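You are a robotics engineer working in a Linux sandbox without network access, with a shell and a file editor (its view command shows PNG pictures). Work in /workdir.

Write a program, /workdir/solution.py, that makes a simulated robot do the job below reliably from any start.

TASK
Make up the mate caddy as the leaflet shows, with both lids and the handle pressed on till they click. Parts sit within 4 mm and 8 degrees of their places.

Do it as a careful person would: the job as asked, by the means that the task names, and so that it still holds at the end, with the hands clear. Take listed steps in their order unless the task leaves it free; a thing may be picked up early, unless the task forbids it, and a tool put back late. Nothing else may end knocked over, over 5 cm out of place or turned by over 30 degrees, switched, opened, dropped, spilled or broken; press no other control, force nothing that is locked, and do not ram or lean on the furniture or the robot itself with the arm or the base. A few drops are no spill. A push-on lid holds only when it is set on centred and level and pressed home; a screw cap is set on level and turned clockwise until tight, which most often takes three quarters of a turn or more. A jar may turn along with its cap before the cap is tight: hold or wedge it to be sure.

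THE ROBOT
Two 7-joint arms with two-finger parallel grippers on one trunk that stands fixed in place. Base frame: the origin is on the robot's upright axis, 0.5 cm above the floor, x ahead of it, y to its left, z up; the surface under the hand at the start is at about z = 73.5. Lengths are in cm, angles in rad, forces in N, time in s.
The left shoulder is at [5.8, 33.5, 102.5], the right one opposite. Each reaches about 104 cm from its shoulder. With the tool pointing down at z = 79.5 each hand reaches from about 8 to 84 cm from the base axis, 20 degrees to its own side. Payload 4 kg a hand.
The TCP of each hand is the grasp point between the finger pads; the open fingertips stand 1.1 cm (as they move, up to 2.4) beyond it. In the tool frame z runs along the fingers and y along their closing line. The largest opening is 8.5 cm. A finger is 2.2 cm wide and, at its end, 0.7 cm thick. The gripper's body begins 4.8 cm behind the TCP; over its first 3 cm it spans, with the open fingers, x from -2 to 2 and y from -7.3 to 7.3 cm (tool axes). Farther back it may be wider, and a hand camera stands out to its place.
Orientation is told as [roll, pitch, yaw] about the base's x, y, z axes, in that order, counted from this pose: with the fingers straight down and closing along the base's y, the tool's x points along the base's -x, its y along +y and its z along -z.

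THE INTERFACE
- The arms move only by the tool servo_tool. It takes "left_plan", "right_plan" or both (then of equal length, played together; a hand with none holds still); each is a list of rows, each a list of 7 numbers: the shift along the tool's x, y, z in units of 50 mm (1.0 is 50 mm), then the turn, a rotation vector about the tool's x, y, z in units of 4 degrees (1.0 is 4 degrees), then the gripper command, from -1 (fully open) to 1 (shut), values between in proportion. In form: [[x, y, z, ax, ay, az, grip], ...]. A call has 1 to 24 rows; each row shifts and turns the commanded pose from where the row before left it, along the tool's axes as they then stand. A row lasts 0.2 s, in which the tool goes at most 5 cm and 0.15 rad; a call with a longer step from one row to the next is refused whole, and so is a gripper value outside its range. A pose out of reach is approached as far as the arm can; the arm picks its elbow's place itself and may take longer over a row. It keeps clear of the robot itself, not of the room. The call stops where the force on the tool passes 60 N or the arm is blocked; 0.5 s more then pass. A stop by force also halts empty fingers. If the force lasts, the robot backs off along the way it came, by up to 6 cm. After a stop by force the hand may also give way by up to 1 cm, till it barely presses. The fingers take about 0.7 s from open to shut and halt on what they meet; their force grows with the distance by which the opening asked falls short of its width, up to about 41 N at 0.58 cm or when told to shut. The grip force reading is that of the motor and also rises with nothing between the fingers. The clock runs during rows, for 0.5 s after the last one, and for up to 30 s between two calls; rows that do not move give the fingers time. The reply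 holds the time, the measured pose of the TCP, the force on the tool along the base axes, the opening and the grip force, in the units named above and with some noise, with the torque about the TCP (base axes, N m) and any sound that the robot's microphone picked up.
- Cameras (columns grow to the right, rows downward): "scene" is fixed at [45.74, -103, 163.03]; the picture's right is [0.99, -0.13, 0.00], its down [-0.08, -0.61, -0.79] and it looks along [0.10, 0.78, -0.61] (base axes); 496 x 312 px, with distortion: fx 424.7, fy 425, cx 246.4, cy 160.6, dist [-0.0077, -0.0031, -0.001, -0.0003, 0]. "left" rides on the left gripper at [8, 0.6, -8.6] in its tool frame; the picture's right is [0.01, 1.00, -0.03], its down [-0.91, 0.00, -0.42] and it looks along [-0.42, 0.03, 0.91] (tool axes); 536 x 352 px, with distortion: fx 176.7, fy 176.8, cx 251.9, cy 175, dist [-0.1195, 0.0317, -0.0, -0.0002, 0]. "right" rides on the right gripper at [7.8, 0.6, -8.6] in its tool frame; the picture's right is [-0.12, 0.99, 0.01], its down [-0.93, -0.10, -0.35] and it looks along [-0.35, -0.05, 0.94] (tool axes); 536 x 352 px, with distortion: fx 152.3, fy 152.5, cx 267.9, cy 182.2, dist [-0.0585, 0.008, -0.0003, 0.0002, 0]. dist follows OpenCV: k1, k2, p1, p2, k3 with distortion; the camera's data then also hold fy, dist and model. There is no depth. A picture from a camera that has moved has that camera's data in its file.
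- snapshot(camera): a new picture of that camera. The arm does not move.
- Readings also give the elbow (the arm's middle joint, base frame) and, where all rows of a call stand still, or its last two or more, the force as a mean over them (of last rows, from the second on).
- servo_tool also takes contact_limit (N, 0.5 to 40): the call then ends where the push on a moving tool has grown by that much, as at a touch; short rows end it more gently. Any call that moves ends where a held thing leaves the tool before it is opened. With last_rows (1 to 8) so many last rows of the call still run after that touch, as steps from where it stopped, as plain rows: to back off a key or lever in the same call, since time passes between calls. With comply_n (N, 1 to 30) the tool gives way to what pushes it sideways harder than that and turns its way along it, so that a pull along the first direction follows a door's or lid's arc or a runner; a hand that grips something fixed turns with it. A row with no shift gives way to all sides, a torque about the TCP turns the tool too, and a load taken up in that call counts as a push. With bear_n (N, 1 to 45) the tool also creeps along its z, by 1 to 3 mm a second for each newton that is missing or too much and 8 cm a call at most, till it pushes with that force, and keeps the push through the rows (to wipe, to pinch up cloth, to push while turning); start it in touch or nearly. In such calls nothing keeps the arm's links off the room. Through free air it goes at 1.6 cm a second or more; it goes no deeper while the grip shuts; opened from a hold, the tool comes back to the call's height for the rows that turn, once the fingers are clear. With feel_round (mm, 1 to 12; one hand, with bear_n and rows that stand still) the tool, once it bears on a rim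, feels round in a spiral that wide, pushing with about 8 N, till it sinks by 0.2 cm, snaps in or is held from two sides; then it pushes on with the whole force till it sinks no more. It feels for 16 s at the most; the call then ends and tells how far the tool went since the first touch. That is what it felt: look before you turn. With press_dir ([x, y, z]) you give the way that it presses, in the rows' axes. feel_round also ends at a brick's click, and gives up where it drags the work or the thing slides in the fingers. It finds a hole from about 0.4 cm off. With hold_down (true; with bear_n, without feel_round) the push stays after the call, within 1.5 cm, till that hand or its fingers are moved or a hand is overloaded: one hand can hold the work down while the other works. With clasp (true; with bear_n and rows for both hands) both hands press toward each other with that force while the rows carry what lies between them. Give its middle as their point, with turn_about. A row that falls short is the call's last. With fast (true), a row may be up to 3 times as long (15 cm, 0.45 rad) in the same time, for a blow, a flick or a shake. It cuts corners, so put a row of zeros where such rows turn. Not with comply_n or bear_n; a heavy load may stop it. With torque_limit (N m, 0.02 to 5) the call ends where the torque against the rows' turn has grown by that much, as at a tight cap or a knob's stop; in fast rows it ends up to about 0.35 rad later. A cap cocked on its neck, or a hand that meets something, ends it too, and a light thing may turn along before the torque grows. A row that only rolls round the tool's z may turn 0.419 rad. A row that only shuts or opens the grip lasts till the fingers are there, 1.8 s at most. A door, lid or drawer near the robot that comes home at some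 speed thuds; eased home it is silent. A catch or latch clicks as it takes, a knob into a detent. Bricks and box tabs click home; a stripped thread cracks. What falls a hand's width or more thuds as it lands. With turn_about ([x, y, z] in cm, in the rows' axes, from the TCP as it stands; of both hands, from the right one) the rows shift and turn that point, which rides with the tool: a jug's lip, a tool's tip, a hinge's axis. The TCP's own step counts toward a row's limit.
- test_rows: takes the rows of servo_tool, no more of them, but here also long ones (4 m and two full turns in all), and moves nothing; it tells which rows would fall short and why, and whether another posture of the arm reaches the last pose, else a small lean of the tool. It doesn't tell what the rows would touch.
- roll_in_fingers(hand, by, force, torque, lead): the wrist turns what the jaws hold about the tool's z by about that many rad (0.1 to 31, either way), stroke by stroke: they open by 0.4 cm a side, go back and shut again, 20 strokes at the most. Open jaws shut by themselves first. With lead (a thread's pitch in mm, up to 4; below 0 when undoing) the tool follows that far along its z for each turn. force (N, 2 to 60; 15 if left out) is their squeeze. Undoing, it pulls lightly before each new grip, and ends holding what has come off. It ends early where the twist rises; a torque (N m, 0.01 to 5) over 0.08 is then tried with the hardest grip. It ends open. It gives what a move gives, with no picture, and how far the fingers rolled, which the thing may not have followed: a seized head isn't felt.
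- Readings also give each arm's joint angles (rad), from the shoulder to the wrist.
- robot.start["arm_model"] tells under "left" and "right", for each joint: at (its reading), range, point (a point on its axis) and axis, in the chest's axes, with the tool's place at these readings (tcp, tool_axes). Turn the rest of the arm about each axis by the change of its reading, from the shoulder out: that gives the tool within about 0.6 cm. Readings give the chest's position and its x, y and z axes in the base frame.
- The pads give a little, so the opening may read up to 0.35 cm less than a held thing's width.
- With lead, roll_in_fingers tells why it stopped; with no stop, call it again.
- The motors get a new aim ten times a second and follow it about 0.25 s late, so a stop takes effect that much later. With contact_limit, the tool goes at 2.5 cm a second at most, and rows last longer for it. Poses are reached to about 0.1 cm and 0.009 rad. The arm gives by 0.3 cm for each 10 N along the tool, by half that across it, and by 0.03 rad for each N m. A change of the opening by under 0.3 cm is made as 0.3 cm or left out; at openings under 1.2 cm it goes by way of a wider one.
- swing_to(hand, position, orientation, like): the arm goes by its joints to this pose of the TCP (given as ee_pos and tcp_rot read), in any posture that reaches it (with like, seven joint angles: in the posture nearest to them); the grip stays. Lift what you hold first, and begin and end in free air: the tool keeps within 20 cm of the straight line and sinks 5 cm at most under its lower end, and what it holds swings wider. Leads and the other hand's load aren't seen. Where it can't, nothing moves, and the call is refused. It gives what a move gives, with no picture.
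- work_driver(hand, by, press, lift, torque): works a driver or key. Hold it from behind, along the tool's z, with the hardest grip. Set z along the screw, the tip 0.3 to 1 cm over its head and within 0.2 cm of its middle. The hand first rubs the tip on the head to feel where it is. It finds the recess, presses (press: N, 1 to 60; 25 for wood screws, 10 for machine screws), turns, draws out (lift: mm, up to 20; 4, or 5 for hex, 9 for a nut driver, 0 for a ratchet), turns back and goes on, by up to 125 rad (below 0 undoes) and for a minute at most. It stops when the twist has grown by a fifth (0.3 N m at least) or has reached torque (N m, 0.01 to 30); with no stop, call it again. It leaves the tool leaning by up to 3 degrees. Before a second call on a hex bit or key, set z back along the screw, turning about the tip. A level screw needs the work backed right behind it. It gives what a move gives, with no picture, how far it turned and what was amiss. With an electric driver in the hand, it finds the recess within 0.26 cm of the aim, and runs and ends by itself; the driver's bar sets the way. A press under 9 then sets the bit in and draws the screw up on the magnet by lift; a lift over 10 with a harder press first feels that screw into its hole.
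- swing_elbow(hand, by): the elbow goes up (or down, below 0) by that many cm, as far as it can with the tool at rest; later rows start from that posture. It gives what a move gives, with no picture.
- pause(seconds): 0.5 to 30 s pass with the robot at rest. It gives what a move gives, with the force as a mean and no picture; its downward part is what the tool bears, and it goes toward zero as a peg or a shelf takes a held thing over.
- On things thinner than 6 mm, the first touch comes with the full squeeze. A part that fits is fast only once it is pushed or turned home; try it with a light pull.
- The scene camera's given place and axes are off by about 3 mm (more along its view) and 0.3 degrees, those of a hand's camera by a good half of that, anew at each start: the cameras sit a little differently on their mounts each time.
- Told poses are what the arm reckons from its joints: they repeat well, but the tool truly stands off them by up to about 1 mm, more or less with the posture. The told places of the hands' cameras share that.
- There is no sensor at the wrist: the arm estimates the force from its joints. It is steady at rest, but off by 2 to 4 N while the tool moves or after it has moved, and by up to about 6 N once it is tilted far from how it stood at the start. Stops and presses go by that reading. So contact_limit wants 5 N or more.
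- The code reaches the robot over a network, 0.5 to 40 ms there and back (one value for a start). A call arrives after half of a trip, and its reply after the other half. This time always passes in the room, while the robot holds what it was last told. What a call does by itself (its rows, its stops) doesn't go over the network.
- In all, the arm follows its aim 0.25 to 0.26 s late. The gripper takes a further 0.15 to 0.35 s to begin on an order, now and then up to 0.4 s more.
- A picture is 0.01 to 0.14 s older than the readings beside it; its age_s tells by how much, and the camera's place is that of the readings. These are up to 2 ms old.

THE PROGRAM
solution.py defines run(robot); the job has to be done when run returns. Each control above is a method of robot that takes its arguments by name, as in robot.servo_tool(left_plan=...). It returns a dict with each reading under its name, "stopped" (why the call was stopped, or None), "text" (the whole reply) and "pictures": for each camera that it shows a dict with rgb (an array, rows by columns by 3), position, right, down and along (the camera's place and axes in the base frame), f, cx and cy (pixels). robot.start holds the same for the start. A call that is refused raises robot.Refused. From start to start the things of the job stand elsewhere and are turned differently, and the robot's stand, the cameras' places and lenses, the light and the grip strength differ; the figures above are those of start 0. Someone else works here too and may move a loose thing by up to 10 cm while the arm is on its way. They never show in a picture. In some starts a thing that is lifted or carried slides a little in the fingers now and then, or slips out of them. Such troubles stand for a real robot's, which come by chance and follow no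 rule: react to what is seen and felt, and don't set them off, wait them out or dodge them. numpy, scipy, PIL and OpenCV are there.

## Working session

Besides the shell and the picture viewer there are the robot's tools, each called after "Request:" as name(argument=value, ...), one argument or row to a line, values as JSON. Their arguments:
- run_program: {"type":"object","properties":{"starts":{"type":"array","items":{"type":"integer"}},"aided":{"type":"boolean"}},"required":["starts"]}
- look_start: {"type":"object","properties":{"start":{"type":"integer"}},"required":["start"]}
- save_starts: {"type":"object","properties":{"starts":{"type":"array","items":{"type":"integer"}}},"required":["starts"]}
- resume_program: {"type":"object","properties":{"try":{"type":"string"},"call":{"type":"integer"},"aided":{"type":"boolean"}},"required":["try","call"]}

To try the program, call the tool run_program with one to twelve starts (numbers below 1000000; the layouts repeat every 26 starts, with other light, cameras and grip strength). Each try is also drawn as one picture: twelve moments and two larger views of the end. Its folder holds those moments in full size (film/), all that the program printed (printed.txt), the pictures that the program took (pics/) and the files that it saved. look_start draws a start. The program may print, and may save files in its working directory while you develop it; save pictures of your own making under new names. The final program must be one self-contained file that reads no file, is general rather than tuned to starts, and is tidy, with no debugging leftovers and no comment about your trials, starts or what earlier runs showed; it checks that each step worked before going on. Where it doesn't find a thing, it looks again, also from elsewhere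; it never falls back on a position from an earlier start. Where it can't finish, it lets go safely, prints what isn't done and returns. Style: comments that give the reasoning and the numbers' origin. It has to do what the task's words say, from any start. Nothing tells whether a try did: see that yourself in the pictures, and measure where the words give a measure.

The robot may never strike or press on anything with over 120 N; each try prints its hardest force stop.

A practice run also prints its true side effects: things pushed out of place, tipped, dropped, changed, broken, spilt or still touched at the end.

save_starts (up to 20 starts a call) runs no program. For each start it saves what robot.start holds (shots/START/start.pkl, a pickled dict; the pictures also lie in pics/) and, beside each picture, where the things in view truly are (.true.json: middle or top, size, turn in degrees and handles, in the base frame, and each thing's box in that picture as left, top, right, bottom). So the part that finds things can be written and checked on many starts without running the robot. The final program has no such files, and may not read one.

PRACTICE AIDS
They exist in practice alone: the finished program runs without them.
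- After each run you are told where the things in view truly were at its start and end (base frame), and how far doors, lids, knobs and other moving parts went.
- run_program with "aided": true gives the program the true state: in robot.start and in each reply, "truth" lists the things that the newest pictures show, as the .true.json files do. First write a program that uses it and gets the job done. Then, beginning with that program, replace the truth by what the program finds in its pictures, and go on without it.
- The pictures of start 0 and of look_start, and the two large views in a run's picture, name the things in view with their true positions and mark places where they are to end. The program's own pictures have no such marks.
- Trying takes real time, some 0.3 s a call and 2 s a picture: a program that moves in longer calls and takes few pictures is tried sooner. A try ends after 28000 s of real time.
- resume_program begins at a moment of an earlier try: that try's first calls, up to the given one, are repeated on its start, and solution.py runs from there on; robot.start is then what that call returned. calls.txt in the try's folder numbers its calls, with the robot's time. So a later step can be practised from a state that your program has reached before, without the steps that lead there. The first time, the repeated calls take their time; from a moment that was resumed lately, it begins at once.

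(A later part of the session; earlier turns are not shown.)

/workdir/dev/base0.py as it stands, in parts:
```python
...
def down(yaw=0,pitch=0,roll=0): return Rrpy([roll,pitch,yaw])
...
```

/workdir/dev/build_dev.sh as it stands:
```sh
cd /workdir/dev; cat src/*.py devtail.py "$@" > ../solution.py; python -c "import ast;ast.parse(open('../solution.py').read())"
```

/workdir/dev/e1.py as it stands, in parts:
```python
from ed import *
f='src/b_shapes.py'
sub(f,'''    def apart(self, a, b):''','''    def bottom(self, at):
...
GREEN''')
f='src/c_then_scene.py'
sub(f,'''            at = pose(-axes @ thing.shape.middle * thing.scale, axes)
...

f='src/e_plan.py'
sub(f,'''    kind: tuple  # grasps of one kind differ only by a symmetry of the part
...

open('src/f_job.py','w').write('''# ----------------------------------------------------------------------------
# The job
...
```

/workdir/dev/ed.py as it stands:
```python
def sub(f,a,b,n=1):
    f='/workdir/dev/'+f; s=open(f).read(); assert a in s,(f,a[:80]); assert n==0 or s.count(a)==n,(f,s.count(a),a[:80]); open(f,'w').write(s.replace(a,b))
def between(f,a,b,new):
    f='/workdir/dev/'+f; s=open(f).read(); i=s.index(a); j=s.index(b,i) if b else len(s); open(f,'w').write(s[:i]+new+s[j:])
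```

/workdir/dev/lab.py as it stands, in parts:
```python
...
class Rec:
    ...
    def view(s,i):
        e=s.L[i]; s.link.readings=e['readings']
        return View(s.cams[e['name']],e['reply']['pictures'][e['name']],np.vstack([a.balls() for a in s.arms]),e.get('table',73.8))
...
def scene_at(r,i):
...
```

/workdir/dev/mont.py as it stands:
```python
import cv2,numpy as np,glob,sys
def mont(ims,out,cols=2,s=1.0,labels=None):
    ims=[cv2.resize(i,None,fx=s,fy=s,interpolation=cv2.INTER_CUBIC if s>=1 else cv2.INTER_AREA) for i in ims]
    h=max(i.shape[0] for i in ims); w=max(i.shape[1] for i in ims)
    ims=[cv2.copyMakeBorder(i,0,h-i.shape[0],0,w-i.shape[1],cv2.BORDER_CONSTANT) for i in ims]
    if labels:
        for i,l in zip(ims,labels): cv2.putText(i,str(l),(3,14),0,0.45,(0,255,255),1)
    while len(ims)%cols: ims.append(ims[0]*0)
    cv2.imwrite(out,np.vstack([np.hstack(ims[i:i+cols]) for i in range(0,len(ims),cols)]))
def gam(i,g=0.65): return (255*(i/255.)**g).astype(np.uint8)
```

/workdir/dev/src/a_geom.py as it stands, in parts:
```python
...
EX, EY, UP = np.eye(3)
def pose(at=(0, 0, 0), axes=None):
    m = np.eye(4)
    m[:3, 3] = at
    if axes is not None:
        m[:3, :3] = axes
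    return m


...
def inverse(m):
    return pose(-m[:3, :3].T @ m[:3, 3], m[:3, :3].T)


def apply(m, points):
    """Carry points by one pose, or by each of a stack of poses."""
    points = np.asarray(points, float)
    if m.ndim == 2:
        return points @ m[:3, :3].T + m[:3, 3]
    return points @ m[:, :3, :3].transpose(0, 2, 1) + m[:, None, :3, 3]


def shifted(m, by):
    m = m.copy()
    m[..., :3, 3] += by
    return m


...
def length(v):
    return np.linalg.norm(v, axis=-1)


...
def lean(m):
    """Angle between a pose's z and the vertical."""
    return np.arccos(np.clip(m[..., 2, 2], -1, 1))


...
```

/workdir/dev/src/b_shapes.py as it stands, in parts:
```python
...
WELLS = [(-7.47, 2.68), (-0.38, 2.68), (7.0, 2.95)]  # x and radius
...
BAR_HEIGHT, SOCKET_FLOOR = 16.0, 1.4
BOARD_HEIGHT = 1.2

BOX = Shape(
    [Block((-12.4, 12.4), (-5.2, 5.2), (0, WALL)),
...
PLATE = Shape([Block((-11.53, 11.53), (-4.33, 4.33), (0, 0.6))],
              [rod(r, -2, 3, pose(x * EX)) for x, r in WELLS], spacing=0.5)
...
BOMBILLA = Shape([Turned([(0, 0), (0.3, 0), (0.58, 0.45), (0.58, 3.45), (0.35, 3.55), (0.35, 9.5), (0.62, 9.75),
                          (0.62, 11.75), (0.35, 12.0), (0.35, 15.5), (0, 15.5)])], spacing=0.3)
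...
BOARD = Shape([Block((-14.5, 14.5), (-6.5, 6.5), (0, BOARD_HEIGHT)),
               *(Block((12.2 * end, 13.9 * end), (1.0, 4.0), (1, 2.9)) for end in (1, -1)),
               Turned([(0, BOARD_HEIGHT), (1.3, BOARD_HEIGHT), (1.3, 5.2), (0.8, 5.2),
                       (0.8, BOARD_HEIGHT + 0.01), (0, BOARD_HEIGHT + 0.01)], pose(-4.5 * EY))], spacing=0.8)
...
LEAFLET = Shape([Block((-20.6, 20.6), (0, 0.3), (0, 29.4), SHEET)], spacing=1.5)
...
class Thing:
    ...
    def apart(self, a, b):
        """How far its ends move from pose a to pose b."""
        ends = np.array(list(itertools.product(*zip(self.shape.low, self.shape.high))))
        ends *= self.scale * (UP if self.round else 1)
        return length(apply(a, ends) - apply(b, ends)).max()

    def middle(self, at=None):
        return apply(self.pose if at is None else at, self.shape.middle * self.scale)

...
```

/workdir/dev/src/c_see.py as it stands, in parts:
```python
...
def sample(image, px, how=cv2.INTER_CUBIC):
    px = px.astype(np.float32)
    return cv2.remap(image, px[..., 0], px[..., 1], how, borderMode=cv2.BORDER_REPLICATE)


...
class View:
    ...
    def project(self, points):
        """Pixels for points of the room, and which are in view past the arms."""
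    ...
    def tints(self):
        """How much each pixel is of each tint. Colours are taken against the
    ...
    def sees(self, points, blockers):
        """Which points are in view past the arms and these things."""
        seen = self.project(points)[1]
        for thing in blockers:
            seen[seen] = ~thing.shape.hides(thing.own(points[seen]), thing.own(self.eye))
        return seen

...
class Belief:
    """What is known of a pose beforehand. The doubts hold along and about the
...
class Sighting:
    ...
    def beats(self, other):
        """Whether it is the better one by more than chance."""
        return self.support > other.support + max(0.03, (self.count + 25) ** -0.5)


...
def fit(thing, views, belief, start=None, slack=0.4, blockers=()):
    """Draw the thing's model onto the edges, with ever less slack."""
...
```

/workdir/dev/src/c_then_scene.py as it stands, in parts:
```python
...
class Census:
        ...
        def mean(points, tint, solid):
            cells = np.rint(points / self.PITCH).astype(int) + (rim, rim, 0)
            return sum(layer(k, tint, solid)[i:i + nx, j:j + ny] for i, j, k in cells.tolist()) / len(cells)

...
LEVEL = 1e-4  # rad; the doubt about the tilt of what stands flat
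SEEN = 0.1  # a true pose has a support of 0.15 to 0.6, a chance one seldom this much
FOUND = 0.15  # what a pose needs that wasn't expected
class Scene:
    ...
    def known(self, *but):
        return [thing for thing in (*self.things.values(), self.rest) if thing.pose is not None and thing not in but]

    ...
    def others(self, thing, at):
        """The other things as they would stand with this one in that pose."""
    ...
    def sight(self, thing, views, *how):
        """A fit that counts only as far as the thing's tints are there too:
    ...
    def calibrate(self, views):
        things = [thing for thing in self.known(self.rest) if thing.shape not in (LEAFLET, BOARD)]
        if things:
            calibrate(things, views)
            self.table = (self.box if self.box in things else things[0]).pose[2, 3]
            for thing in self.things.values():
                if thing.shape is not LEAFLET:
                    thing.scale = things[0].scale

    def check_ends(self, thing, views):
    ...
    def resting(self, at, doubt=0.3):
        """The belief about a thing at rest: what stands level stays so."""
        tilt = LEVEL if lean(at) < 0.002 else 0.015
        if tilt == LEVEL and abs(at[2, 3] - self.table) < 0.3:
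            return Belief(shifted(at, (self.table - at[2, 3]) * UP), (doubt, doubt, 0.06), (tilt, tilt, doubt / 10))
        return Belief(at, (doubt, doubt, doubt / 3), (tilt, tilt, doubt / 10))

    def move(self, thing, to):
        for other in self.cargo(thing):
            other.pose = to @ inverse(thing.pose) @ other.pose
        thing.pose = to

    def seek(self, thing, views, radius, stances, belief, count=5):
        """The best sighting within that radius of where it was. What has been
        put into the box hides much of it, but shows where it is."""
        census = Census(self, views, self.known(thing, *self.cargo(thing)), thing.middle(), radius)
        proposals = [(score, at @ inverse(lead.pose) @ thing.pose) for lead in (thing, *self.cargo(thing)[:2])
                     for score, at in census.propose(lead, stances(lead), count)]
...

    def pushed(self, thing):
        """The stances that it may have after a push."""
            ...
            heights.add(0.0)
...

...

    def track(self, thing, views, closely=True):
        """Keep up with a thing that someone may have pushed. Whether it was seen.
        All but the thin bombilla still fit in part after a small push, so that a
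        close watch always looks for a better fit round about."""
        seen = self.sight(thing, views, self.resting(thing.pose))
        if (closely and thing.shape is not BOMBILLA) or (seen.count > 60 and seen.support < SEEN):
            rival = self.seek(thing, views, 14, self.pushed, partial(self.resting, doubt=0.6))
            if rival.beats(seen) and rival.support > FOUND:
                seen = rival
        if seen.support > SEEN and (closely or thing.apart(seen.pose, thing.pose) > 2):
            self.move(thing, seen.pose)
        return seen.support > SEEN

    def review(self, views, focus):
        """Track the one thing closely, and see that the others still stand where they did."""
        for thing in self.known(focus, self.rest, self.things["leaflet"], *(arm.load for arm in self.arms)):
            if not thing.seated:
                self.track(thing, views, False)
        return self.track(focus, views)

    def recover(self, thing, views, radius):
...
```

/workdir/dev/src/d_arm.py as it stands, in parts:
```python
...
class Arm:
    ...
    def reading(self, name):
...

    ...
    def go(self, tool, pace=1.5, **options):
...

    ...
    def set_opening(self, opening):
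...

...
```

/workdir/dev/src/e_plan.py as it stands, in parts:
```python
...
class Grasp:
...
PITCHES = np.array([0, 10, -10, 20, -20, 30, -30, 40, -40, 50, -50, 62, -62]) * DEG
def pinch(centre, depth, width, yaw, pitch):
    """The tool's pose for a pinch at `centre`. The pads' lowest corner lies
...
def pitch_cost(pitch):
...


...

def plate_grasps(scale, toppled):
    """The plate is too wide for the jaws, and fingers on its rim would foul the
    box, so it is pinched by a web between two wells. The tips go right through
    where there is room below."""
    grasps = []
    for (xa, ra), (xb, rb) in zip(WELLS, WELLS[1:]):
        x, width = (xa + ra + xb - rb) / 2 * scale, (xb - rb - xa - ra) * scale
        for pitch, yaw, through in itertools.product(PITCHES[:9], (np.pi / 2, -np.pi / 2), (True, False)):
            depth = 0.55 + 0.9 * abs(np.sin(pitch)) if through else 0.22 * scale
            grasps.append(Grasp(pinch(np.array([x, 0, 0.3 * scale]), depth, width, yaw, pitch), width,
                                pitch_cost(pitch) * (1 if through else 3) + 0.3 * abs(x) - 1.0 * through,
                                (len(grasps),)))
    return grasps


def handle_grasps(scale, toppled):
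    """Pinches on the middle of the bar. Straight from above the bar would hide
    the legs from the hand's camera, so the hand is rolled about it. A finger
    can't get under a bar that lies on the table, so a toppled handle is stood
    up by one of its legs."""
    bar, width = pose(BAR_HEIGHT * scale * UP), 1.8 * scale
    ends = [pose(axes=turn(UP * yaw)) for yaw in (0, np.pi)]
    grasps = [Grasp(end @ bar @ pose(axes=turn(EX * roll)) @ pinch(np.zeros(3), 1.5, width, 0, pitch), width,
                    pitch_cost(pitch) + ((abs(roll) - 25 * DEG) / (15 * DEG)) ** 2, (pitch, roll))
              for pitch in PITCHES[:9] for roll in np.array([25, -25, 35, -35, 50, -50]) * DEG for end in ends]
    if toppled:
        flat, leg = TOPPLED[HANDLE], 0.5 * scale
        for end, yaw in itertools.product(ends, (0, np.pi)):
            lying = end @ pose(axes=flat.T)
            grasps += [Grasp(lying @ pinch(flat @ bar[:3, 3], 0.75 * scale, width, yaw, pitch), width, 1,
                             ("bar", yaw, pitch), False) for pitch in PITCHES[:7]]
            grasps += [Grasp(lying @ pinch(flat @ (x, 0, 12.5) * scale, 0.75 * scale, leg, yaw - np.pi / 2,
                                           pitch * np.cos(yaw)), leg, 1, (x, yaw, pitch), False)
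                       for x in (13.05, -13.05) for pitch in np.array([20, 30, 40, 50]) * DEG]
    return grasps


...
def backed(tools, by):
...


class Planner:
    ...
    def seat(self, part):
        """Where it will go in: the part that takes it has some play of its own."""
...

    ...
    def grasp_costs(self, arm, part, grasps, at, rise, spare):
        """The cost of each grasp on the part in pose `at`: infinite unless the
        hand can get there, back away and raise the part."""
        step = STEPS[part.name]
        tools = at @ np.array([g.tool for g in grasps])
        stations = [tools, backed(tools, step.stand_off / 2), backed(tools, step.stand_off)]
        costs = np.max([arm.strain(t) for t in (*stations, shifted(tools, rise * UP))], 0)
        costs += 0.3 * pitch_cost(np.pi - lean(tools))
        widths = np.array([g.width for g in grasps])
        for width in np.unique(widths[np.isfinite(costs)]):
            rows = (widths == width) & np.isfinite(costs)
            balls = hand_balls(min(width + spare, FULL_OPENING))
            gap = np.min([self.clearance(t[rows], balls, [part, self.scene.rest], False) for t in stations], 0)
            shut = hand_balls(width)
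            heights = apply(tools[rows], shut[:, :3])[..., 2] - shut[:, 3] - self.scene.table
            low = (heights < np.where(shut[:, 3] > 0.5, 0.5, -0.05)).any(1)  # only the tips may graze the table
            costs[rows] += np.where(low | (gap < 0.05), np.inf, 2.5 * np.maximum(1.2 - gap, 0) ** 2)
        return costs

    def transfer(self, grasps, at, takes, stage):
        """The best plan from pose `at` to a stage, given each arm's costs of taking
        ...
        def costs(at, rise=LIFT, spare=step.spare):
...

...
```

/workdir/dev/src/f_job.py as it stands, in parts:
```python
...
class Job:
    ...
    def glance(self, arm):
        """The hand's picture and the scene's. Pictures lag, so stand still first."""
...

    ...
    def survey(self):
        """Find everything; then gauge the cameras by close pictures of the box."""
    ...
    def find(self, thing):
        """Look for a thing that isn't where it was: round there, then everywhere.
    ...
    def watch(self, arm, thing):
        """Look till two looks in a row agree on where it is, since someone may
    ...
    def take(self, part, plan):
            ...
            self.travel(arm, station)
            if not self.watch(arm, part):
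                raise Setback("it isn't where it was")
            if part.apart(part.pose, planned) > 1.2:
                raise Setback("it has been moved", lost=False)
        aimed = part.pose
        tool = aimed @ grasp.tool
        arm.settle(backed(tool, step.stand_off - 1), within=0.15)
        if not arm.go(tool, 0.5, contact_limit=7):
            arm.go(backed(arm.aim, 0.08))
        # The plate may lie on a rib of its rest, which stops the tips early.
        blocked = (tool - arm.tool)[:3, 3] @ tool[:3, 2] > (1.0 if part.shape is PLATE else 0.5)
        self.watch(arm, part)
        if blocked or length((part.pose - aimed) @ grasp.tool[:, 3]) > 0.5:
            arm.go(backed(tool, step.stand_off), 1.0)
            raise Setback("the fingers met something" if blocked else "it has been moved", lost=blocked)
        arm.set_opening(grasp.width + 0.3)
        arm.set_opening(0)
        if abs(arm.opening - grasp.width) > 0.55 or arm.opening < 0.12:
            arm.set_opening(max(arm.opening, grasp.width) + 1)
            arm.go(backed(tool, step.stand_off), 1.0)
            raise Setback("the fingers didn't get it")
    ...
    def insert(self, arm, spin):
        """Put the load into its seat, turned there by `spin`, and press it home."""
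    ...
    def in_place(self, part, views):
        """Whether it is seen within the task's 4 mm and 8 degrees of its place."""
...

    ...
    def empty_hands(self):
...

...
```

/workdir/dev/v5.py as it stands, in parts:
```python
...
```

```bash
cd /workdir/dev; python - <<'E'
from ed import *
between('src/e_plan.py','def plate_grasps','def handle_grasps','''def plate_grasps(scale, toppled):
    """The plate is too wide for the jaws, and fingers on its rim would foul the
    box, so it is pinched by a web between two wells: for choice the one nearer
    its middle, with the tips as far through as there is room below."""
    grasps = []
    for (xa, ra), (xb, rb), handicap in zip(WELLS, WELLS[1:], (2.0, 0.8)):
        x, width = (xa + ra + xb - rb) / 2 * scale, (xb - rb - xa - ra) * scale
        for pitch, yaw in itertools.product(PITCHES[:9], (np.pi / 2, -np.pi / 2)):
            for depth, cost in ((0.55 + 0.9 * abs(np.sin(pitch)), pitch_cost(pitch) - 1),
                                (0.45, 1.4 * pitch_cost(pitch) - 0.8), (0.22 * scale, 3 * pitch_cost(pitch))):
                grasps.append(Grasp(pinch(np.array([x, 0, 0.3 * scale]), depth, width, yaw, pitch), width,
                                    cost + handicap, (len(grasps),)))
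    return grasps


''')
sub('src/e_plan.py','''            costs[rows] += np.where(low | (gap < 0.05), np.inf, 2.5 * np.maximum(1.2 - gap, 0) ** 2)
''','''            costs[rows] += np.where(low | (gap < 0.05), np.inf, 2.5 * np.maximum(1.2 - gap, 0) ** 2)
            if part.shape is PLATE and length((at - self.scene.rest.pose)[:2, 3]) < 6:
                costs[rows] += 4 * (heights.min(1) < SPINE_HEIGHT)
''')
sub('src/b_shapes.py','''BOARD_HEIGHT = 1.2
''','''BOARD_HEIGHT = 1.2
SPINE_HEIGHT = 0.7  # of the bar that joins the two ribs of the plate's rest
''')
sub('src/f_job.py','''        if not arm.go(tool, 0.5, contact_limit=7):
            arm.go(backed(arm.aim, 0.08))
        # The plate may lie on a rib of its rest, which stops the tips early.
        blocked = (tool - arm.tool)[:3, 3] @ tool[:3, 2] > (1.0 if part.shape is PLATE else 0.5)
        self.watch(arm, part)
''','''        touched = not arm.go(tool, 0.5, contact_limit=7)
        self.watch(arm, part)
        if touched and length((part.pose @ grasp.tool - arm.tool)[:3, 3]) < 1.5:
            # The tips have met what it lies on, and the hand has given way: ease back down.
            aimed, tool = part.pose, part.pose @ grasp.tool
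            if not arm.go(tool, 0.07, contact_limit=5):
                arm.go(shifted(arm.aim, 0.1 * UP))
        blocked = (tool - arm.tool)[:3, 3] @ tool[:3, 2] > 0.6
''')
sub('src/c_then_scene.py','''        """The belief about a thing at rest: what stands level stays so."""
        tilt = LEVEL if lean(at) < 0.002 else 0.015
        if tilt == LEVEL and abs(at[2, 3] - self.table) < 0.3:
            return Belief(shifted(at, (self.table - at[2, 3]) * UP), (doubt, doubt, 0.06), (tilt, tilt, doubt / 10))
''','''        """The belief about a thing at rest: what stands level stays so, and most
        likely on the table or the board."""
        tilt = LEVEL if lean(at) < 0.002 else 0.015
        for floor in (self.table, self.table + BOARD_HEIGHT * self.box.scale):
            if tilt == LEVEL and abs(at[2, 3] - floor) < 0.3:
                return Belief(shifted(at, (floor - at[2, 3]) * UP), (doubt, doubt, 0.06), (tilt, tilt, doubt / 10))
''')
E
cat t10.py | head -40; cat t12.py
```

```text
from lab import *
for d in sorted(glob.glob('/workdir/runs/019_*')):
    r=Rec(d); n=len(r.L); S=scene_at(r,n-1); V=[r.view(i) for i in range(n-4,n)]; T=r.L[-1]['T']
    S.track(S.box,V)
    for k in STEPS:
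        t=S.things[k]; ok=S.inspect(t,V); e=t.middle()-T[k]['centre']
        if not ok or length(e)>.17: print(d[-8:],k,ok,e)
from lab import *
# recover replay: run name lastidx nviews
r=Rec(sys.argv[1]); i=int(sys.argv[3]); S=scene_at(r,i); V=[r.view(k) for k in range(i-int(sys.argv[4])+1,i+1)]; t=S.things[sys.argv[2]]; T=r.L[i]['T'][t.name]
t0=time.time(); print(S.recover(t,V,30),t.middle()-T['centre'],t.pose[:3,2],T['tilt'],time.time()-t0)
```

```bash
cd /workdir/dev; export OMP_NUM_THREADS=1 OPENBLAS_NUM_THREADS=1; cat > t13.py <<'E'
from lab import *
import re
res={}
for d in sorted(glob.glob('/workdir/runs/019_*')+glob.glob('/workdir/runs/020_*')+glob.glob('/workdir/runs/021_*')):
    I=[int(x) for x in re.findall(r'track \[(\d+)\] bombilla',open(d+'/printed.txt').read())][:3]
    if not I: continue
    r=Rec(d); S=scene_at(r,18); t=S.things['bombilla']; p=t.pose.copy(); p[2,3]=S.table+BOARD_HEIGHT*t.scale; T=r.L[18]['T']['bombilla']['centre']
    p=S.fit(t,[r.view(i) for i in range(1,18)],S.resting(p)).pose; out=f'{d[14:]} {(t.middle(p)-T)[:2]}'
    VV={i:(scene_at(r,i),[r.view(i-1),r.view(i)]) for i in I}
    for doubt,slack in ((.3,.3),(.15,.15),(.15,.1)):
        q=p; out+=' |'
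        for i in I:
            S,V=VV[i]; t=S.things['bombilla']; t.pose=q
            s=S.sight(t,V,S.resting(q,doubt),slack); q=s.pose; e=length((t.middle(q)-r.L[i]['T']['bombilla']['centre'])[:2])
            out+=f' {s.support:.2f}:{e:.2f}'; res.setdefault((doubt,slack),[]).append((s.support,e))
    print(out)
for k,v in res.items(): v=np.array(v); print(k,v.mean(0),(v[:,0]<.1).sum(),np.sort(v[:,1])[-5:])
E
python t13.py
```

```text
019_start16 [0.01 0.06] | 0.25:0.08 0.31:0.13 0.35:0.10 | 0.25:0.04 0.31:0.08 0.36:0.13 | 0.25:0.04 0.30:0.08 0.35:0.12
019_start17 [-0.01 -0.03] | 0.18:0.22 0.18:0.23 0.19:0.04 | 0.18:0.18 0.19:0.21 0.19:0.05 | 0.18:0.16 0.19:0.20 0.19:0.05
019_start28 [ 0.04 -0.07] | 0.22:0.14 0.23:0.15 0.25:0.17 | 0.21:0.11 0.23:0.14 0.25:0.17 | 0.21:0.11 0.24:0.14 0.25:0.17
019_start8 [-0.05 -0.07] | 0.28:0.06 0.33:0.05 0.35:0.07 | 0.28:0.07 0.33:0.05 0.35:0.07 | 0.28:0.07 0.33:0.05 0.35:0.07
020_start0 [ 0.05 -0.01] | 0.21:0.08 0.23:0.09 0.19:0.12 | 0.21:0.06 0.23:0.06 0.18:0.10 | 0.21:0.06 0.23:0.06 0.18:0.10
020_start1 [-0.01 -0.03] | 0.15:0.10 0.19:0.03 0.20:0.08 | 0.15:0.11 0.19:0.04 0.21:0.07 | 0.15:0.10 0.19:0.04 0.21:0.07
020_start10 [ 0.03 -0.05] | 0.12:0.08 0.15:0.13 0.22:0.14 | 0.12:0.07 0.14:0.09 0.21:0.11 | 0.12:0.08 0.14:0.09 0.21:0.13
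020_start11 [0.14 0.01] | 0.23:0.09 0.34:0.03 0.38:0.03 | 0.25:0.09 0.34:0.04 0.38:0.02 | 0.25:0.09 0.34:0.04 0.38:0.03
020_start2 [0.02 0.04] | 0.27:0.07 0.28:0.06 0.40:0.07 | 0.26:0.06 0.30:0.03 0.39:0.07 | 0.26:0.05 0.29:0.03 0.39:0.06
020_start3 [-0.06  0.08] | 0.29:0.16 0.34:0.16 0.22:0.16 | 0.30:0.15 0.35:0.15 0.22:0.16 | 0.30:0.15 0.35:0.15 0.22:0.16
020_start4 [ 0.04 -0.05] | 0.02:0.09 0.14:0.07 0.24:0.08 | 0.02:0.08 0.13:0.07 0.23:0.09 | 0.02:0.08 0.14:0.07 0.23:0.09
020_start5 [0.02 0.01] | 0.17:0.51 0.17:0.81 0.17:0.61 | 0.16:0.26 0.17:0.41 0.20:0.38 | 0.17:0.29 0.17:0.42 0.20:0.39
020_start6 [0.08 0.21] | 0.05:0.34 0.10:0.41 0.15:0.30 | 0.05:0.29 0.09:0.37 0.14:0.31 | 0.05:0.29 0.10:0.37 0.14:0.31
020_start7 [ 0.   -0.13] | 0.18:0.11 0.21:0.12 0.27:0.08 | 0.17:0.09 0.21:0.08 0.25:0.09 | 0.17:0.09 0.22:0.08 0.25:0.10
020_start9 [ 0.05 -0.09] | 0.24:0.08 0.39:0.09 0.40:0.09 | 0.22:0.09 0.38:0.09 0.39:0.10 | 0.22:0.09 0.38:0.09 0.39:0.10
021_start14 [-0.04 -0.09] | 0.18:0.07 0.21:0.28 0.27:0.21 | 0.19:0.05 0.23:0.11 0.27:0.13 | 0.19:0.04 0.23:0.10 0.27:0.12
021_start15 [-0.08 -0.01] | 0.11:0.08 0.07:0.07 0.18:0.06 | 0.11:0.08 0.08:0.07 0.18:0.06 | 0.11:0.07 0.08:0.06 0.17:0.06
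021_start18 [0.05 0.02] | 0.23:0.05 0.26:0.03 0.34:0.04 | 0.23:0.05 0.26:0.03 0.34:0.04 | 0.23:0.05 0.26:0.03 0.34:0.04
021_start21 [-0.12  0.02] | 0.26:0.06 0.24:0.07 0.25:0.12 | 0.25:0.05 0.23:0.06 0.25:0.11 | 0.26:0.07 0.24:0.07 0.25:0.12
021_start22 [-0.16  0.08] | 0.23:0.54 0.24:0.59 0.22:0.61 | 0.23:0.15 0.24:0.38 0.21:0.50 | 0.23:0.15 0.24:0.39 0.21:0.50
021_start24 [-0.08 -0.09] | 0.14:0.08 0.15:0.14 0.21:0.06 | 0.14:0.09 0.15:0.12 0.22:0.06 | 0.14:0.09 0.15:0.12 0.21:0.06
(0.3, 0.3) [0.23 0.16] 3 [0.54 0.59 0.61 0.61 0.81]
(0.15, 0.15) [0.23 0.12] 4 [0.37 0.38 0.38 0.41 0.5 ]
(0.15, 0.1) [0.23 0.12] 4 [0.37 0.39 0.39 0.42 0.5 ]
```

```bash
cd /workdir/dev; python - <<'E'
from ed import *
between('src/c_then_scene.py','    def track(self','    def review(','''    def track(self, thing, views, closely=True):
        """Keep up with a thing that someone may have pushed. False if it should
        show but doesn't. Most things still fit in part after a small push, so a
        close watch always looks for a better fit round about. The thin bombilla
        doesn't, and its steel is faint, so it gets the benefit of the doubt."""
        seen = self.sight(thing, views, self.resting(thing.pose))
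        if thing.shape is BOMBILLA:
            unmoved = self.sight(thing, views, self.resting(thing.pose, 0.03), 0.1)
            unmoved.support += SEEN / 2
            seen = seen if seen.beats(unmoved) else unmoved
        shows = seen.count > 60
        if (closely and thing.shape is not BOMBILLA) or (shows and seen.support < SEEN):
            rival = self.seek(thing, views, 14, self.pushed, partial(self.resting, doubt=0.6))
            if rival.beats(seen) and rival.support > FOUND:
                seen = rival
        if seen.support > SEEN and (closely or thing.apart(seen.pose, thing.pose) > 2):
            self.move(thing, seen.pose)
        return seen.support > SEEN or not shows

''')
sub('src/c_then_scene.py','''        things = [thing for thing in self.known(self.rest) if thing.shape not in (LEAFLET, BOARD)]
        if things:
            calibrate(things, views)
            self.table = (self.box if self.box in things else things[0]).pose[2, 3]
            for thing in self.things.values():
                if thing.shape is not LEAFLET:
                    thing.scale = things[0].scale
''','''        """Gauge the cameras by the things whose edges are sharp and well known."""
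        things = [thing for thing in self.known(self.rest) if thing.shape not in (LEAFLET, BOARD, BOMBILLA)]
        if things:
            calibrate(things, views)
            self.table = (self.box if self.box in things else things[0]).pose[2, 3]
            for thing in self.things.values():
                if thing.shape is not LEAFLET:
                    thing.scale = things[0].scale
            for thing in self.known(self.rest, *things):
                thing.pose = self.fit(thing, views, self.resting(thing.pose)).pose
''')
E
cat > exp_b.py <<'E'

def meddle(job,spy):
    S=job.scene; part=S.things['bombilla']; var=[0]
    def release(arm):
        v=var[0]; width=arm.opening; arm.load=None
        if v in(1,3):
            f=arm.reading('ft_force')[2]; arm.go(shifted(arm.aim,(0.03*max(f,0)+(.03 if v==1 else .15))*UP))
        down=arm.aim
        for extra in ((-0.33,0,.35) if v!=2 else (-0.15,.16,.5)): arm.set_opening(width+extra)
        arm.set_opening(width+1); arm.go(backed(down,8),1.0); return job.glance(arm)
    def work():
        job.survey()
        for k in range(16):
            var[0]=k%4
            try:
                plan=job.planner.plan(part); spin=inverse(job.planner.seat(part))@plan.goal
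                job.take(part,plan); job.insert(plan.arm,spin); V=release(plan.arm); S.track(S.box,V); print('VARIANT',var[0],end=' '); job.in_place(part,V)
            except Setback as s:
                print('bombilla:',s); job.empty_hands(); job.find(part)
    job.work=work
E
sh build_dev.sh exp_b.py
```

```text
(no output)
```

Request:
run_program(
  starts=[11,16,18,6,22],
  aided=true,
)

```text
start 11: the program ran to its end; ended at 888 s after 702 calls; force stops 0; side effects: none; picture: runs/022_start11/film.png
truly, at the start (base frame, cm): mate caddy box middle [68.1, -4.5, 76.9], turned -161.0 degrees; well plate middle [71.4, 34.0, 75.9], turned 105.0 degrees; yerba tin middle [41.4, 18.6, 77.8], turned -177.0 degrees; sugar tin middle [41.3, 29.5, 77.8], turned -135.0 degrees; mate gourd middle [72.9, 15.0, 77.8], turned 12.0 degrees; bombilla middle [62.9, -27.7, 82.8], turned -171.0 degrees; yerba tin lid middle [44.0, 9.0, 75.3], turned -139.0 degrees; sugar tin lid middle [52.0, -27.0, 75.3], turned 146.0 degrees; caddy handle middle [69.4, -29.8, 83.6], turned 105.0 degrees; ribbed rest middle [70.9, 34.2, 74.7], turned -93.0 degrees
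truly, at the end (base frame, cm): mate caddy box middle [68.2, -4.6, 76.9], turned -161.0 degrees; well plate middle [71.4, 34.0, 75.9], turned 105.0 degrees; yerba tin middle [41.4, 18.6, 77.8], turned -177.0 degrees; sugar tin middle [41.3, 29.5, 77.8], turned -135.0 degrees; mate gourd middle [72.9, 15.0, 77.8], turned 12.0 degrees; bombilla middle [58.4, -2.4, 82.4], turned -160.0 degrees; yerba tin lid middle [44.0, 9.0, 75.3], turned -139.0 degrees; sugar tin lid middle [52.0, -27.0, 75.3], turned 146.0 degrees; caddy handle middle [69.4, -29.8, 83.6], turned 105.0 degrees; parts board middle [69.2, -28.6, 76.5], turned -75.0 degrees; leaflet middle [94.9, 17.0, 87.9], turned -73.0 degrees; ribbed rest middle [70.9, 34.2, 74.7], turned -93.0 degrees

start 16: the program ran to its end; ended at 909 s after 710 calls; force stops 0; side effects: none; picture: runs/022_start16/film.png
truly, at the start (base frame, cm): mate caddy box middle [67.5, 3.4, 77.7], turned -135.0 degrees; well plate middle [71.0, 32.8, 76.9], turned 63.0 degrees; yerba tin middle [47.4, 0.9, 78.5], turned -59.0 degrees; sugar tin middle [47.2, 30.1, 78.5], turned 175.0 degrees; mate gourd middle [81.0, 28.2, 78.5], turned -137.0 degrees; bombilla middle [59.7, -35.4, 83.2], turned 179.0 degrees; yerba tin lid middle [50.5, -14.7, 76.2], turned -92.0 degrees; sugar tin lid middle [84.6, -28.4, 76.2], turned -107.0 degrees; caddy handle middle [65.6, -36.6, 83.9], turned 124.0 degrees
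truly, at the end (base frame, cm): mate caddy box middle [67.3, 3.5, 77.7], turned -135.0 degrees; well plate middle [71.0, 32.8, 76.9], turned 63.0 degrees; yerba tin middle [47.4, 0.9, 78.5], turned -59.0 degrees; sugar tin middle [47.2, 30.1, 78.5], turned 175.0 degrees; mate gourd middle [81.0, 28.2, 78.5], turned -137.0 degrees; bombilla middle [58.4, 1.4, 82.8], turned -164.0 degrees; yerba tin lid middle [50.5, -14.7, 76.2], turned -92.0 degrees; sugar tin lid middle [84.6, -28.4, 76.2], turned -107.0 degrees; caddy handle middle [65.6, -36.6, 83.9], turned 124.0 degrees; leaflet middle [94.7, -4.2, 87.4], turned -88.0 degrees; ribbed rest middle [71.1, 33.1, 75.8], turned -105.0 degrees; parts board middle [63.6, -35.8, 77.3], turned -66.0 degrees

start 18: the program ran to its end; ended at 886 s after 762 calls; force stops 0; side effects: none; picture: runs/022_start18/film.png
truly, at the start (base frame, cm): mate caddy box middle [64.2, -7.8, 77.5], turned 1.0 degrees; well plate middle [81.4, 15.6, 75.0], turned -94.0 degrees; yerba tin middle [42.0, 20.3, 78.5], turned -141.0 degrees; sugar tin middle [65.2, 38.5, 78.5], turned -2.0 degrees; mate gourd middle [71.8, 15.9, 78.5], turned 57.0 degrees; bombilla middle [67.7, -39.0, 83.8], turned -146.0 degrees; yerba tin lid middle [40.4, -16.9, 75.8], turned -47.0 degrees; sugar tin lid middle [52.5, -42.5, 75.8], turned -175.0 degrees; caddy handle middle [76.7, -37.5, 84.6], turned 69.0 degrees
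truly, at the end (base frame, cm): mate caddy box middle [64.1, -10.5, 77.5], turned -9.0 degrees; well plate middle [81.4, 15.6, 75.0], turned -94.0 degrees; yerba tin middle [42.0, 20.3, 78.5], turned -141.0 degrees; sugar tin middle [65.2, 38.5, 78.5], turned -2.0 degrees; mate gourd middle [71.8, 15.9, 78.5], turned 57.0 degrees; bombilla middle [72.6, -17.2, 83.4], turned -121.0 degrees; yerba tin lid middle [40.4, -16.9, 75.8], turned -47.0 degrees; sugar tin lid middle [52.5, -42.5, 75.8], turned -175.0 degrees; caddy handle middle [76.7, -37.5, 84.6], turned 69.0 degrees; parts board middle [74.3, -38.1, 77.1], turned -96.0 degrees; leaflet middle [98.7, -16.8, 88.0], turned -103.0 degrees

start 6: the program ran to its end; ended at 667 s after 342 calls; force stops 0; side effects: none; picture: runs/022_start6/film.png
truly, at the start (base frame, cm): mate caddy box middle [74.1, -21.9, 77.2], turned 4.0 degrees; well plate middle [75.0, 8.5, 76.5], turned -84.0 degrees; yerba tin middle [56.0, -5.4, 78.1], turned 3.0 degrees; sugar tin middle [72.5, 30.3, 78.1], turned -6.0 degrees; mate gourd middle [61.8, 21.7, 78.1], turned 100.0 degrees; bombilla middle [57.7, -53.2, 82.8], turned -81.0 degrees; yerba tin lid middle [55.5, -31.4, 75.7], turned -24.0 degrees; sugar tin lid middle [56.2, -22.8, 75.7], turned -72.0 degrees; caddy handle middle [64.2, -52.2, 83.5], turned 99.0 degrees; parts board middle [61.9, -52.6, 76.8], turned -81.0 degrees; ribbed rest middle [74.9, 8.0, 75.3], turned -99.0 degrees
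truly, at the end (base frame, cm): mate caddy box middle [74.1, -21.9, 77.2], turned 4.0 degrees; well plate middle [75.0, 8.5, 76.5], turned -84.0 degrees; yerba tin middle [56.0, -5.4, 78.1], turned 3.0 degrees; sugar tin middle [72.5, 30.3, 78.1], turned -6.0 degrees; mate gourd middle [61.8, 21.7, 78.1], turned 100.0 degrees; bombilla middle [82.6, -25.8, 82.4], turned -63.0 degrees; yerba tin lid middle [55.5, -31.4, 75.7], turned -24.0 degrees; sugar tin lid middle [56.2, -22.8, 75.7], turned -72.0 degrees; caddy handle middle [64.2, -52.2, 83.5], turned 99.0 degrees; parts board middle [61.9, -52.6, 76.8], turned -81.0 degrees; leaflet middle [106.4, -15.9, 88.2], turned -89.0 degrees

start 22: the program ran to its end; ended at 875 s after 721 calls; force stops 0; side effects: none; picture: runs/022_start22/film.png
truly, at the start (base frame, cm): mate caddy box middle [70.8, -12.3, 77.0], turned 62.0 degrees; well plate middle [79.7, 15.1, 76.2], turned 80.0 degrees; yerba tin middle [58.6, -2.5, 77.8], turned 113.0 degrees; sugar tin middle [58.1, 27.8, 77.8], turned 139.0 degrees; mate gourd middle [56.4, 11.1, 77.8], turned -20.0 degrees; bombilla middle [59.2, -43.1, 82.6], turned 64.0 degrees; yerba tin lid middle [34.5, -42.8, 75.5], turned -28.0 degrees; sugar tin lid middle [52.0, -6.8, 75.5], turned -99.0 degrees; caddy handle middle [64.5, -48.4, 83.3], turned -142.0 degrees; parts board middle [62.3, -48.0, 76.6], turned -127.0 degrees
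truly, at the end (base frame, cm): mate caddy box middle [70.2, -12.7, 77.0], turned 61.0 degrees; well plate middle [79.7, 15.1, 76.2], turned 80.0 degrees; yerba tin middle [58.6, -2.5, 77.8], turned 113.0 degrees; sugar tin middle [58.1, 27.8, 77.8], turned 139.0 degrees; mate gourd middle [56.4, 11.1, 77.8], turned -20.0 degrees; bombilla middle [78.7, -7.9, 82.2], turned 76.0 degrees; yerba tin lid middle [34.5, -42.8, 75.5], turned -28.0 degrees; sugar tin lid middle [52.0, -6.8, 75.5], turned -99.0 degrees; caddy handle middle [64.5, -48.4, 83.3], turned -142.0 degrees; ribbed rest middle [79.6, 15.4, 75.0], turned -102.0 degrees; leaflet middle [91.1, -33.6, 86.5], turned -99.0 degrees
```

```bash
cd /workdir; cat > dev/sumb.py <<'E'
import sys,glob,re,numpy as np
R={}
for d in sorted(glob.glob(f'/workdir/runs/{sys.argv[1]}_*')):
    out=[]
    for l in open(d+'/printed.txt'):
        if l.startswith('VARIANT'): v=int(l.split()[1])
        if l.startswith('RESULT'):
            a,b=[np.array([float(x) for x in s.split()]) for s in re.findall(r'\[(.*?)\]',l)]; t=int(l.split()[-1])
            out.append(f'{v}:{t}°{np.hypot(*b[:2]):.2f}/{np.hypot(*a[:2]):.2f}'); R.setdefault(v,[]).append((t,np.hypot(*b[:2])))
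        elif l.startswith(('bombilla:','Trace')) or 'Error' in l or 'Setback' in l: out.append(l.strip()[:50])
    print(d[14:],*out)
for v,x in R.items(): x=np.array(x); print(v,len(x),(x[:,0]>=2).sum(),x[:,1].mean().round(2))
E
python dev/sumb.py 022; grep 'MOVED mate' runs/022_start18/printed.txt runs/022_start22/printed.txt; tail -20 runs/022_start6/printed.txt | cut -c1-200
```

```text
022_start11 0:0°0.07/0.01 1:0°0.08/0.05 2:0°0.17/0.07 3:0°0.07/0.08 0:0°0.17/0.05 1:0°0.07/0.05 2:0°0.07/0.04 3:0°0.07/0.04 0:0°0.07/0.07 1:0°0.07/0.03 2:0°0.15/0.13 3:3°0.35/0.44 0:0°0.07/0.11 1:0°0.07/0.05 2:0°0.07/0.09 3:0°0.05/0.06
022_start16 0:0°0.08/0.04 1:0°0.06/0.13 2:0°0.15/0.13 3:0°0.06/0.15 0:0°0.06/0.21 1:0°0.08/0.06 2:0°0.07/0.11 3:0°0.07/0.08 0:0°0.07/0.08 1:0°0.08/0.01 2:0°0.07/0.07 3:0°0.08/0.05 0:0°0.08/0.15 1:0°0.07/0.15 2:0°0.07/0.16 3:0°0.08/0.01
022_start18 0:0°0.14/0.08 1:0°0.14/0.07 2:0°0.14/0.10 3:0°0.05/0.13 0:0°0.14/0.17 1:0°0.14/0.15 2:0°0.05/0.13 3:3°0.24/0.31 0:3°0.27/0.27 1:0°0.14/0.16 2:0°0.14/0.13 3:0°0.23/0.13 0:0°0.14/0.08 1:0°0.14/0.11 2:0°0.05/0.14 bombilla: it won't go in
022_start22 bombilla: it isn't where it was 1:0°0.02/0.07 bombilla: it won't go in 3:0°0.04/0.11 0:0°0.11/0.07 1:0°0.11/0.19 2:0°0.05/0.10 3:0°0.04/0.05 0:0°0.05/0.03 bombilla: it slipped out of the fingers 2:3°0.31/0.26 3:0°0.15/0.06 0:0°0.18/0.10 1:0°0.11/0.06 2:0°0.11/0.10 3:2°0.34/0.34
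022_start6 bombilla: it isn't where it was bombilla: it isn't where it was bombilla: it isn't where it was 3:3°0.46/0.14 bombilla: it isn't where it was bombilla: it isn't where it was bombilla: it isn't where it was bombilla: it isn't where it was bombilla: it isn't where it was bombilla: it isn't where it was bombilla: it isn't where it was bombilla: it isn't where it was bombilla: it isn't where it was bombilla: it isn't where it was bombilla: it isn't where it was bombilla: it isn't where it was
0 15 1 0.11
1 15 0 0.09
2 15 1 0.11
3 16 4 0.15
runs/022_start18/printed.txt:      MOVED mate caddy box [64.2, -8.6, 77.5] -2.0 0 -> [64.2, -8.9, 77.5] -3.0 0
runs/022_start18/printed.txt:      MOVED mate caddy box [64.2, -9.3, 77.5] -4.0 0 -> [64.2, -9.6, 77.5] -6.0 0
runs/022_start18/printed.txt:      MOVED mate caddy box [64.0, -10.0, 77.5] -7.0 0 -> [64.1, -10.3, 77.5] -8.0 0
runs/022_start22/printed.txt:      MOVED mate caddy box [70.4, -12.4, 77.0] 62.0 0 -> [70.5, -12.7, 77.0] 61.0 0
   #324 635.7 servo_t r n=1 [73.6, -34.55, 98.66] F [2.1, 0.1, -1.8] w 8.51 q [-0.1, 0.7, 0.4, 1.4, -1.1, 1.0, -1.7] 
      RECOVER [115] bombilla: 0.27(387)/0.28 d 0.08 err [-0.06 -0.07  0.14] lean 3.7/3 cpu 3.5
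PLAN bombilla right [0.0, 0.35] lean 17 20 cost 1.28 final True  cpu 0.1
== take bombilla
   #327 644.7 servo_t r n=24 [77.76, -29.49, 98.59] F [0.7, -1.1, -1.1] w 2.97 q [0.0, 0.8, 0.3, 1.0, -0.5, 1.1, -0.2] 
   #328 647.6 servo_t r n=12 [79.79, -26.99, 102.46] F [1.0, 0.7, -1.4] w 2.97 q [0.1, 1.0, 0.2, 0.4, -0.3, 1.5, 0.6] 
   #329 648.3 servo_t r n=1 [79.78, -27.0, 102.5] F [0.6, 0.3, -1.4] w 2.97 q [0.1, 1.0, 0.2, 0.4, -0.3, 1.5, 0.6] 
      track [117] bombilla: UNSEEN 0.00(148)/0.05 d 0.00 err [-0.06 -0.07  0.14] lean 3.7/3 cpu 0.3
bombilla: it isn't where it was
== find bombilla
   #332 651.9 servo_t r n=12 [77.55, -27.94, 101.96] F [1.5, -1.1, 0.3] w 8.51 q [0.1, 0.9, 0.1, 0.6, -0.0, 1.4, 1.5] 
   #333 652.6 servo_t r n=1 [77.49, -28.03, 102.11] F [1.4, -1.0, 0.7] w 8.51 q [0.1, 0.9, 0.1, 0.6, -0.0, 1.4, 1.5] 
   #335 658.1 servo_t r n=24 [74.91, -32.84, 100.05] F [2.1, -1.8, -1.2] w 8.51 q [-0.1, 0.8, 0.2, 0.9, -0.6, 1.3, -0.1] 
   #336 658.8 servo_t r n=1 [74.92, -32.79, 100.14] F [1.8, -1.5, -1.0] w 8.51 q [-0.1, 0.8, 0.2, 0.9, -0.6, 1.3, -0.1] 
   #338 664.1 servo_t r n=24 [71.49, -35.41, 100.08] F [0.9, -0.8, -0.7] w 8.51 q [-0.1, 0.6, 0.3, 1.5, -1.2, 1.0, -1.3] 
   #339 666.6 servo_t r n=10 [70.04, -36.5, 94.82] F [0.5, -0.4, -0.4] w 8.51 q [-0.2, 0.7, 0.3, 1.7, -1.6, 1.0, -1.6] 
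   #340 667.4 servo_t r n=1 [70.05, -36.48, 94.84] F [0.6, -0.3, -0.2] w 8.51 q [-0.2, 0.7, 0.3, 1.7, -1.6, 1.0, -1.6] 
      RECOVER [121] bombilla: 0.24(387)/0.25 d 0.19 err [-0.07 -0.13  0.12] lean 4.7/3 cpu 3.8
END real 516 cpu 106
                                                                                                                                                                                                        
```

```bash
cd /workdir/dev; export OMP_NUM_THREADS=1 OPENBLAS_NUM_THREADS=1; grep -h 'track .* bombilla\|RECOVER' ../runs/022_start6/printed.txt | head -14 | cut -c1-120; grep -h 'track .* bombilla\|RECOVER' ../runs/022_start22/printed.txt | head -4 | cut -c1-120; cat > t14.py <<'E'
from lab import *
r=Rec(sys.argv[1]); n=sys.argv[2]
for i in map(int,sys.argv[3:]):
    S=scene_at(r,i); t=S.things[n]; V=[r.view(i-1),r.view(i)]
    for v in V:
        out=[]
        for patch in t.patches:
            pts=apply(t.pose,patch.solid*t.scale); x=sample(v.tints[patch.tint],v.project(pts)[0][None])[0][v.sees(pts,S.others(t,t.pose))]
            out.append((len(x),round(float(x.mean()),2) if len(x) else None))
        s=S.fit(t,[v],S.resting(t.pose,.03),.1); print(i,out,round(s.support,2),s.count)
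E
python t14.py 022_start6 bombilla 19 117; python t14.py 022_start22 bombilla 19; python v5.py 320 bombilla 022_start6:18,19,116,117
```

```text
      track [19] bombilla: UNSEEN 0.05(165)/0.10 d 0.00 err [ 0.01 -0.13  0.44] lean 0.0/0 BIGERR cpu 0.3
      RECOVER [23] bombilla: 0.19(502)/0.23 d 0.18 err [ 0.04 -0.04  0.29] lean 0.0/0 cpu 3.5
      track [25] bombilla: UNSEEN 0.05(149)/0.15 d 0.00 err [ 0.04 -0.04  0.29] lean 0.0/0 cpu 0.3
      RECOVER [29] bombilla: 0.20(493)/0.23 d 0.20 err [ 0.08 -0.03  0.09] lean 0.0/0 cpu 3.6
      track [31] bombilla: UNSEEN 0.05(157)/0.20 d 0.00 err [ 0.08 -0.03  0.09] lean 0.0/0 cpu 0.2
      RECOVER [35] bombilla: 0.20(491)/0.20 d 0.01 err [ 0.08 -0.04  0.09] lean 0.0/0 cpu 3.6
      track [37] bombilla: 0.07(158)/0.13 d 0.03 err [ 0.09 -0.04  0.06] lean 0.0/0 cpu 0.0
      track [39] bombilla: 0.10(124)/0.13 d 0.01 err [ 0.09 -0.04  0.06] lean 0.0/0 cpu 0.0
      track [41] bombilla: 0.29(144)/0.29 d 0.04 err [ 0.08 -0.08  0.07] lean 0.0/0 cpu 0.0
      track [51] bombilla: UNSEEN 0.00(146)/0.05 d 0.00 err [-0.06 -0.26  0.05] lean 1.6/3 cpu 0.2
      RECOVER [55] bombilla: 0.23(379)/0.21 d 0.51 err [0.01 0.18 0.07] lean 1.7/3 cpu 3.4
      track [57] bombilla: UNSEEN 0.00(141)/0.05 d 0.00 err [0.01 0.18 0.07] lean 1.7/3 cpu 0.3
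      RECOVER [61] bombilla: 0.24(382)/0.24 d 0.05 err [0.01 0.18 0.06] lean 1.3/3 cpu 3.7
      track [63] bombilla: UNSEEN 0.00(140)/0.05 d 0.00 err [0.01 0.18 0.06] lean 1.3/3 cpu 0.3
      track [19] bombilla: UNSEEN 0.03(86)/0.11 d 0.00 err [-0.14  0.04  0.32] lean 0.0/0 BIGERR cpu 0.2
      RECOVER [23] bombilla: 0.23(481)/0.28 d 0.56 err [-0.01 -0.15 -0.07] lean 1.3/0 cpu 3.4
      track [25] bombilla: 0.12(87)/0.16 d 0.04 err [ 0.   -0.16 -0.07] lean 1.2/0 cpu 0.0
      track [27] bombilla: 0.21(84)/0.28 d 0.14 err [-0.01 -0.09 -0.08] lean 1.7/0 cpu 0.0
19 [(28, -0.0), (28, 0.94)] 0.07 42
19 [(28, 0.21), (22, 0.54)] 0.16 122
117 [(28, 0.0), (28, 1.0)] 0.19 40
117 [(28, 0.0), (19, 0.74)] 0.14 108
19 [(28, 0.01), (28, 0.92)] 0.03 37
19 [(11, 0.15), (7, 0.84)] 0.24 51
```

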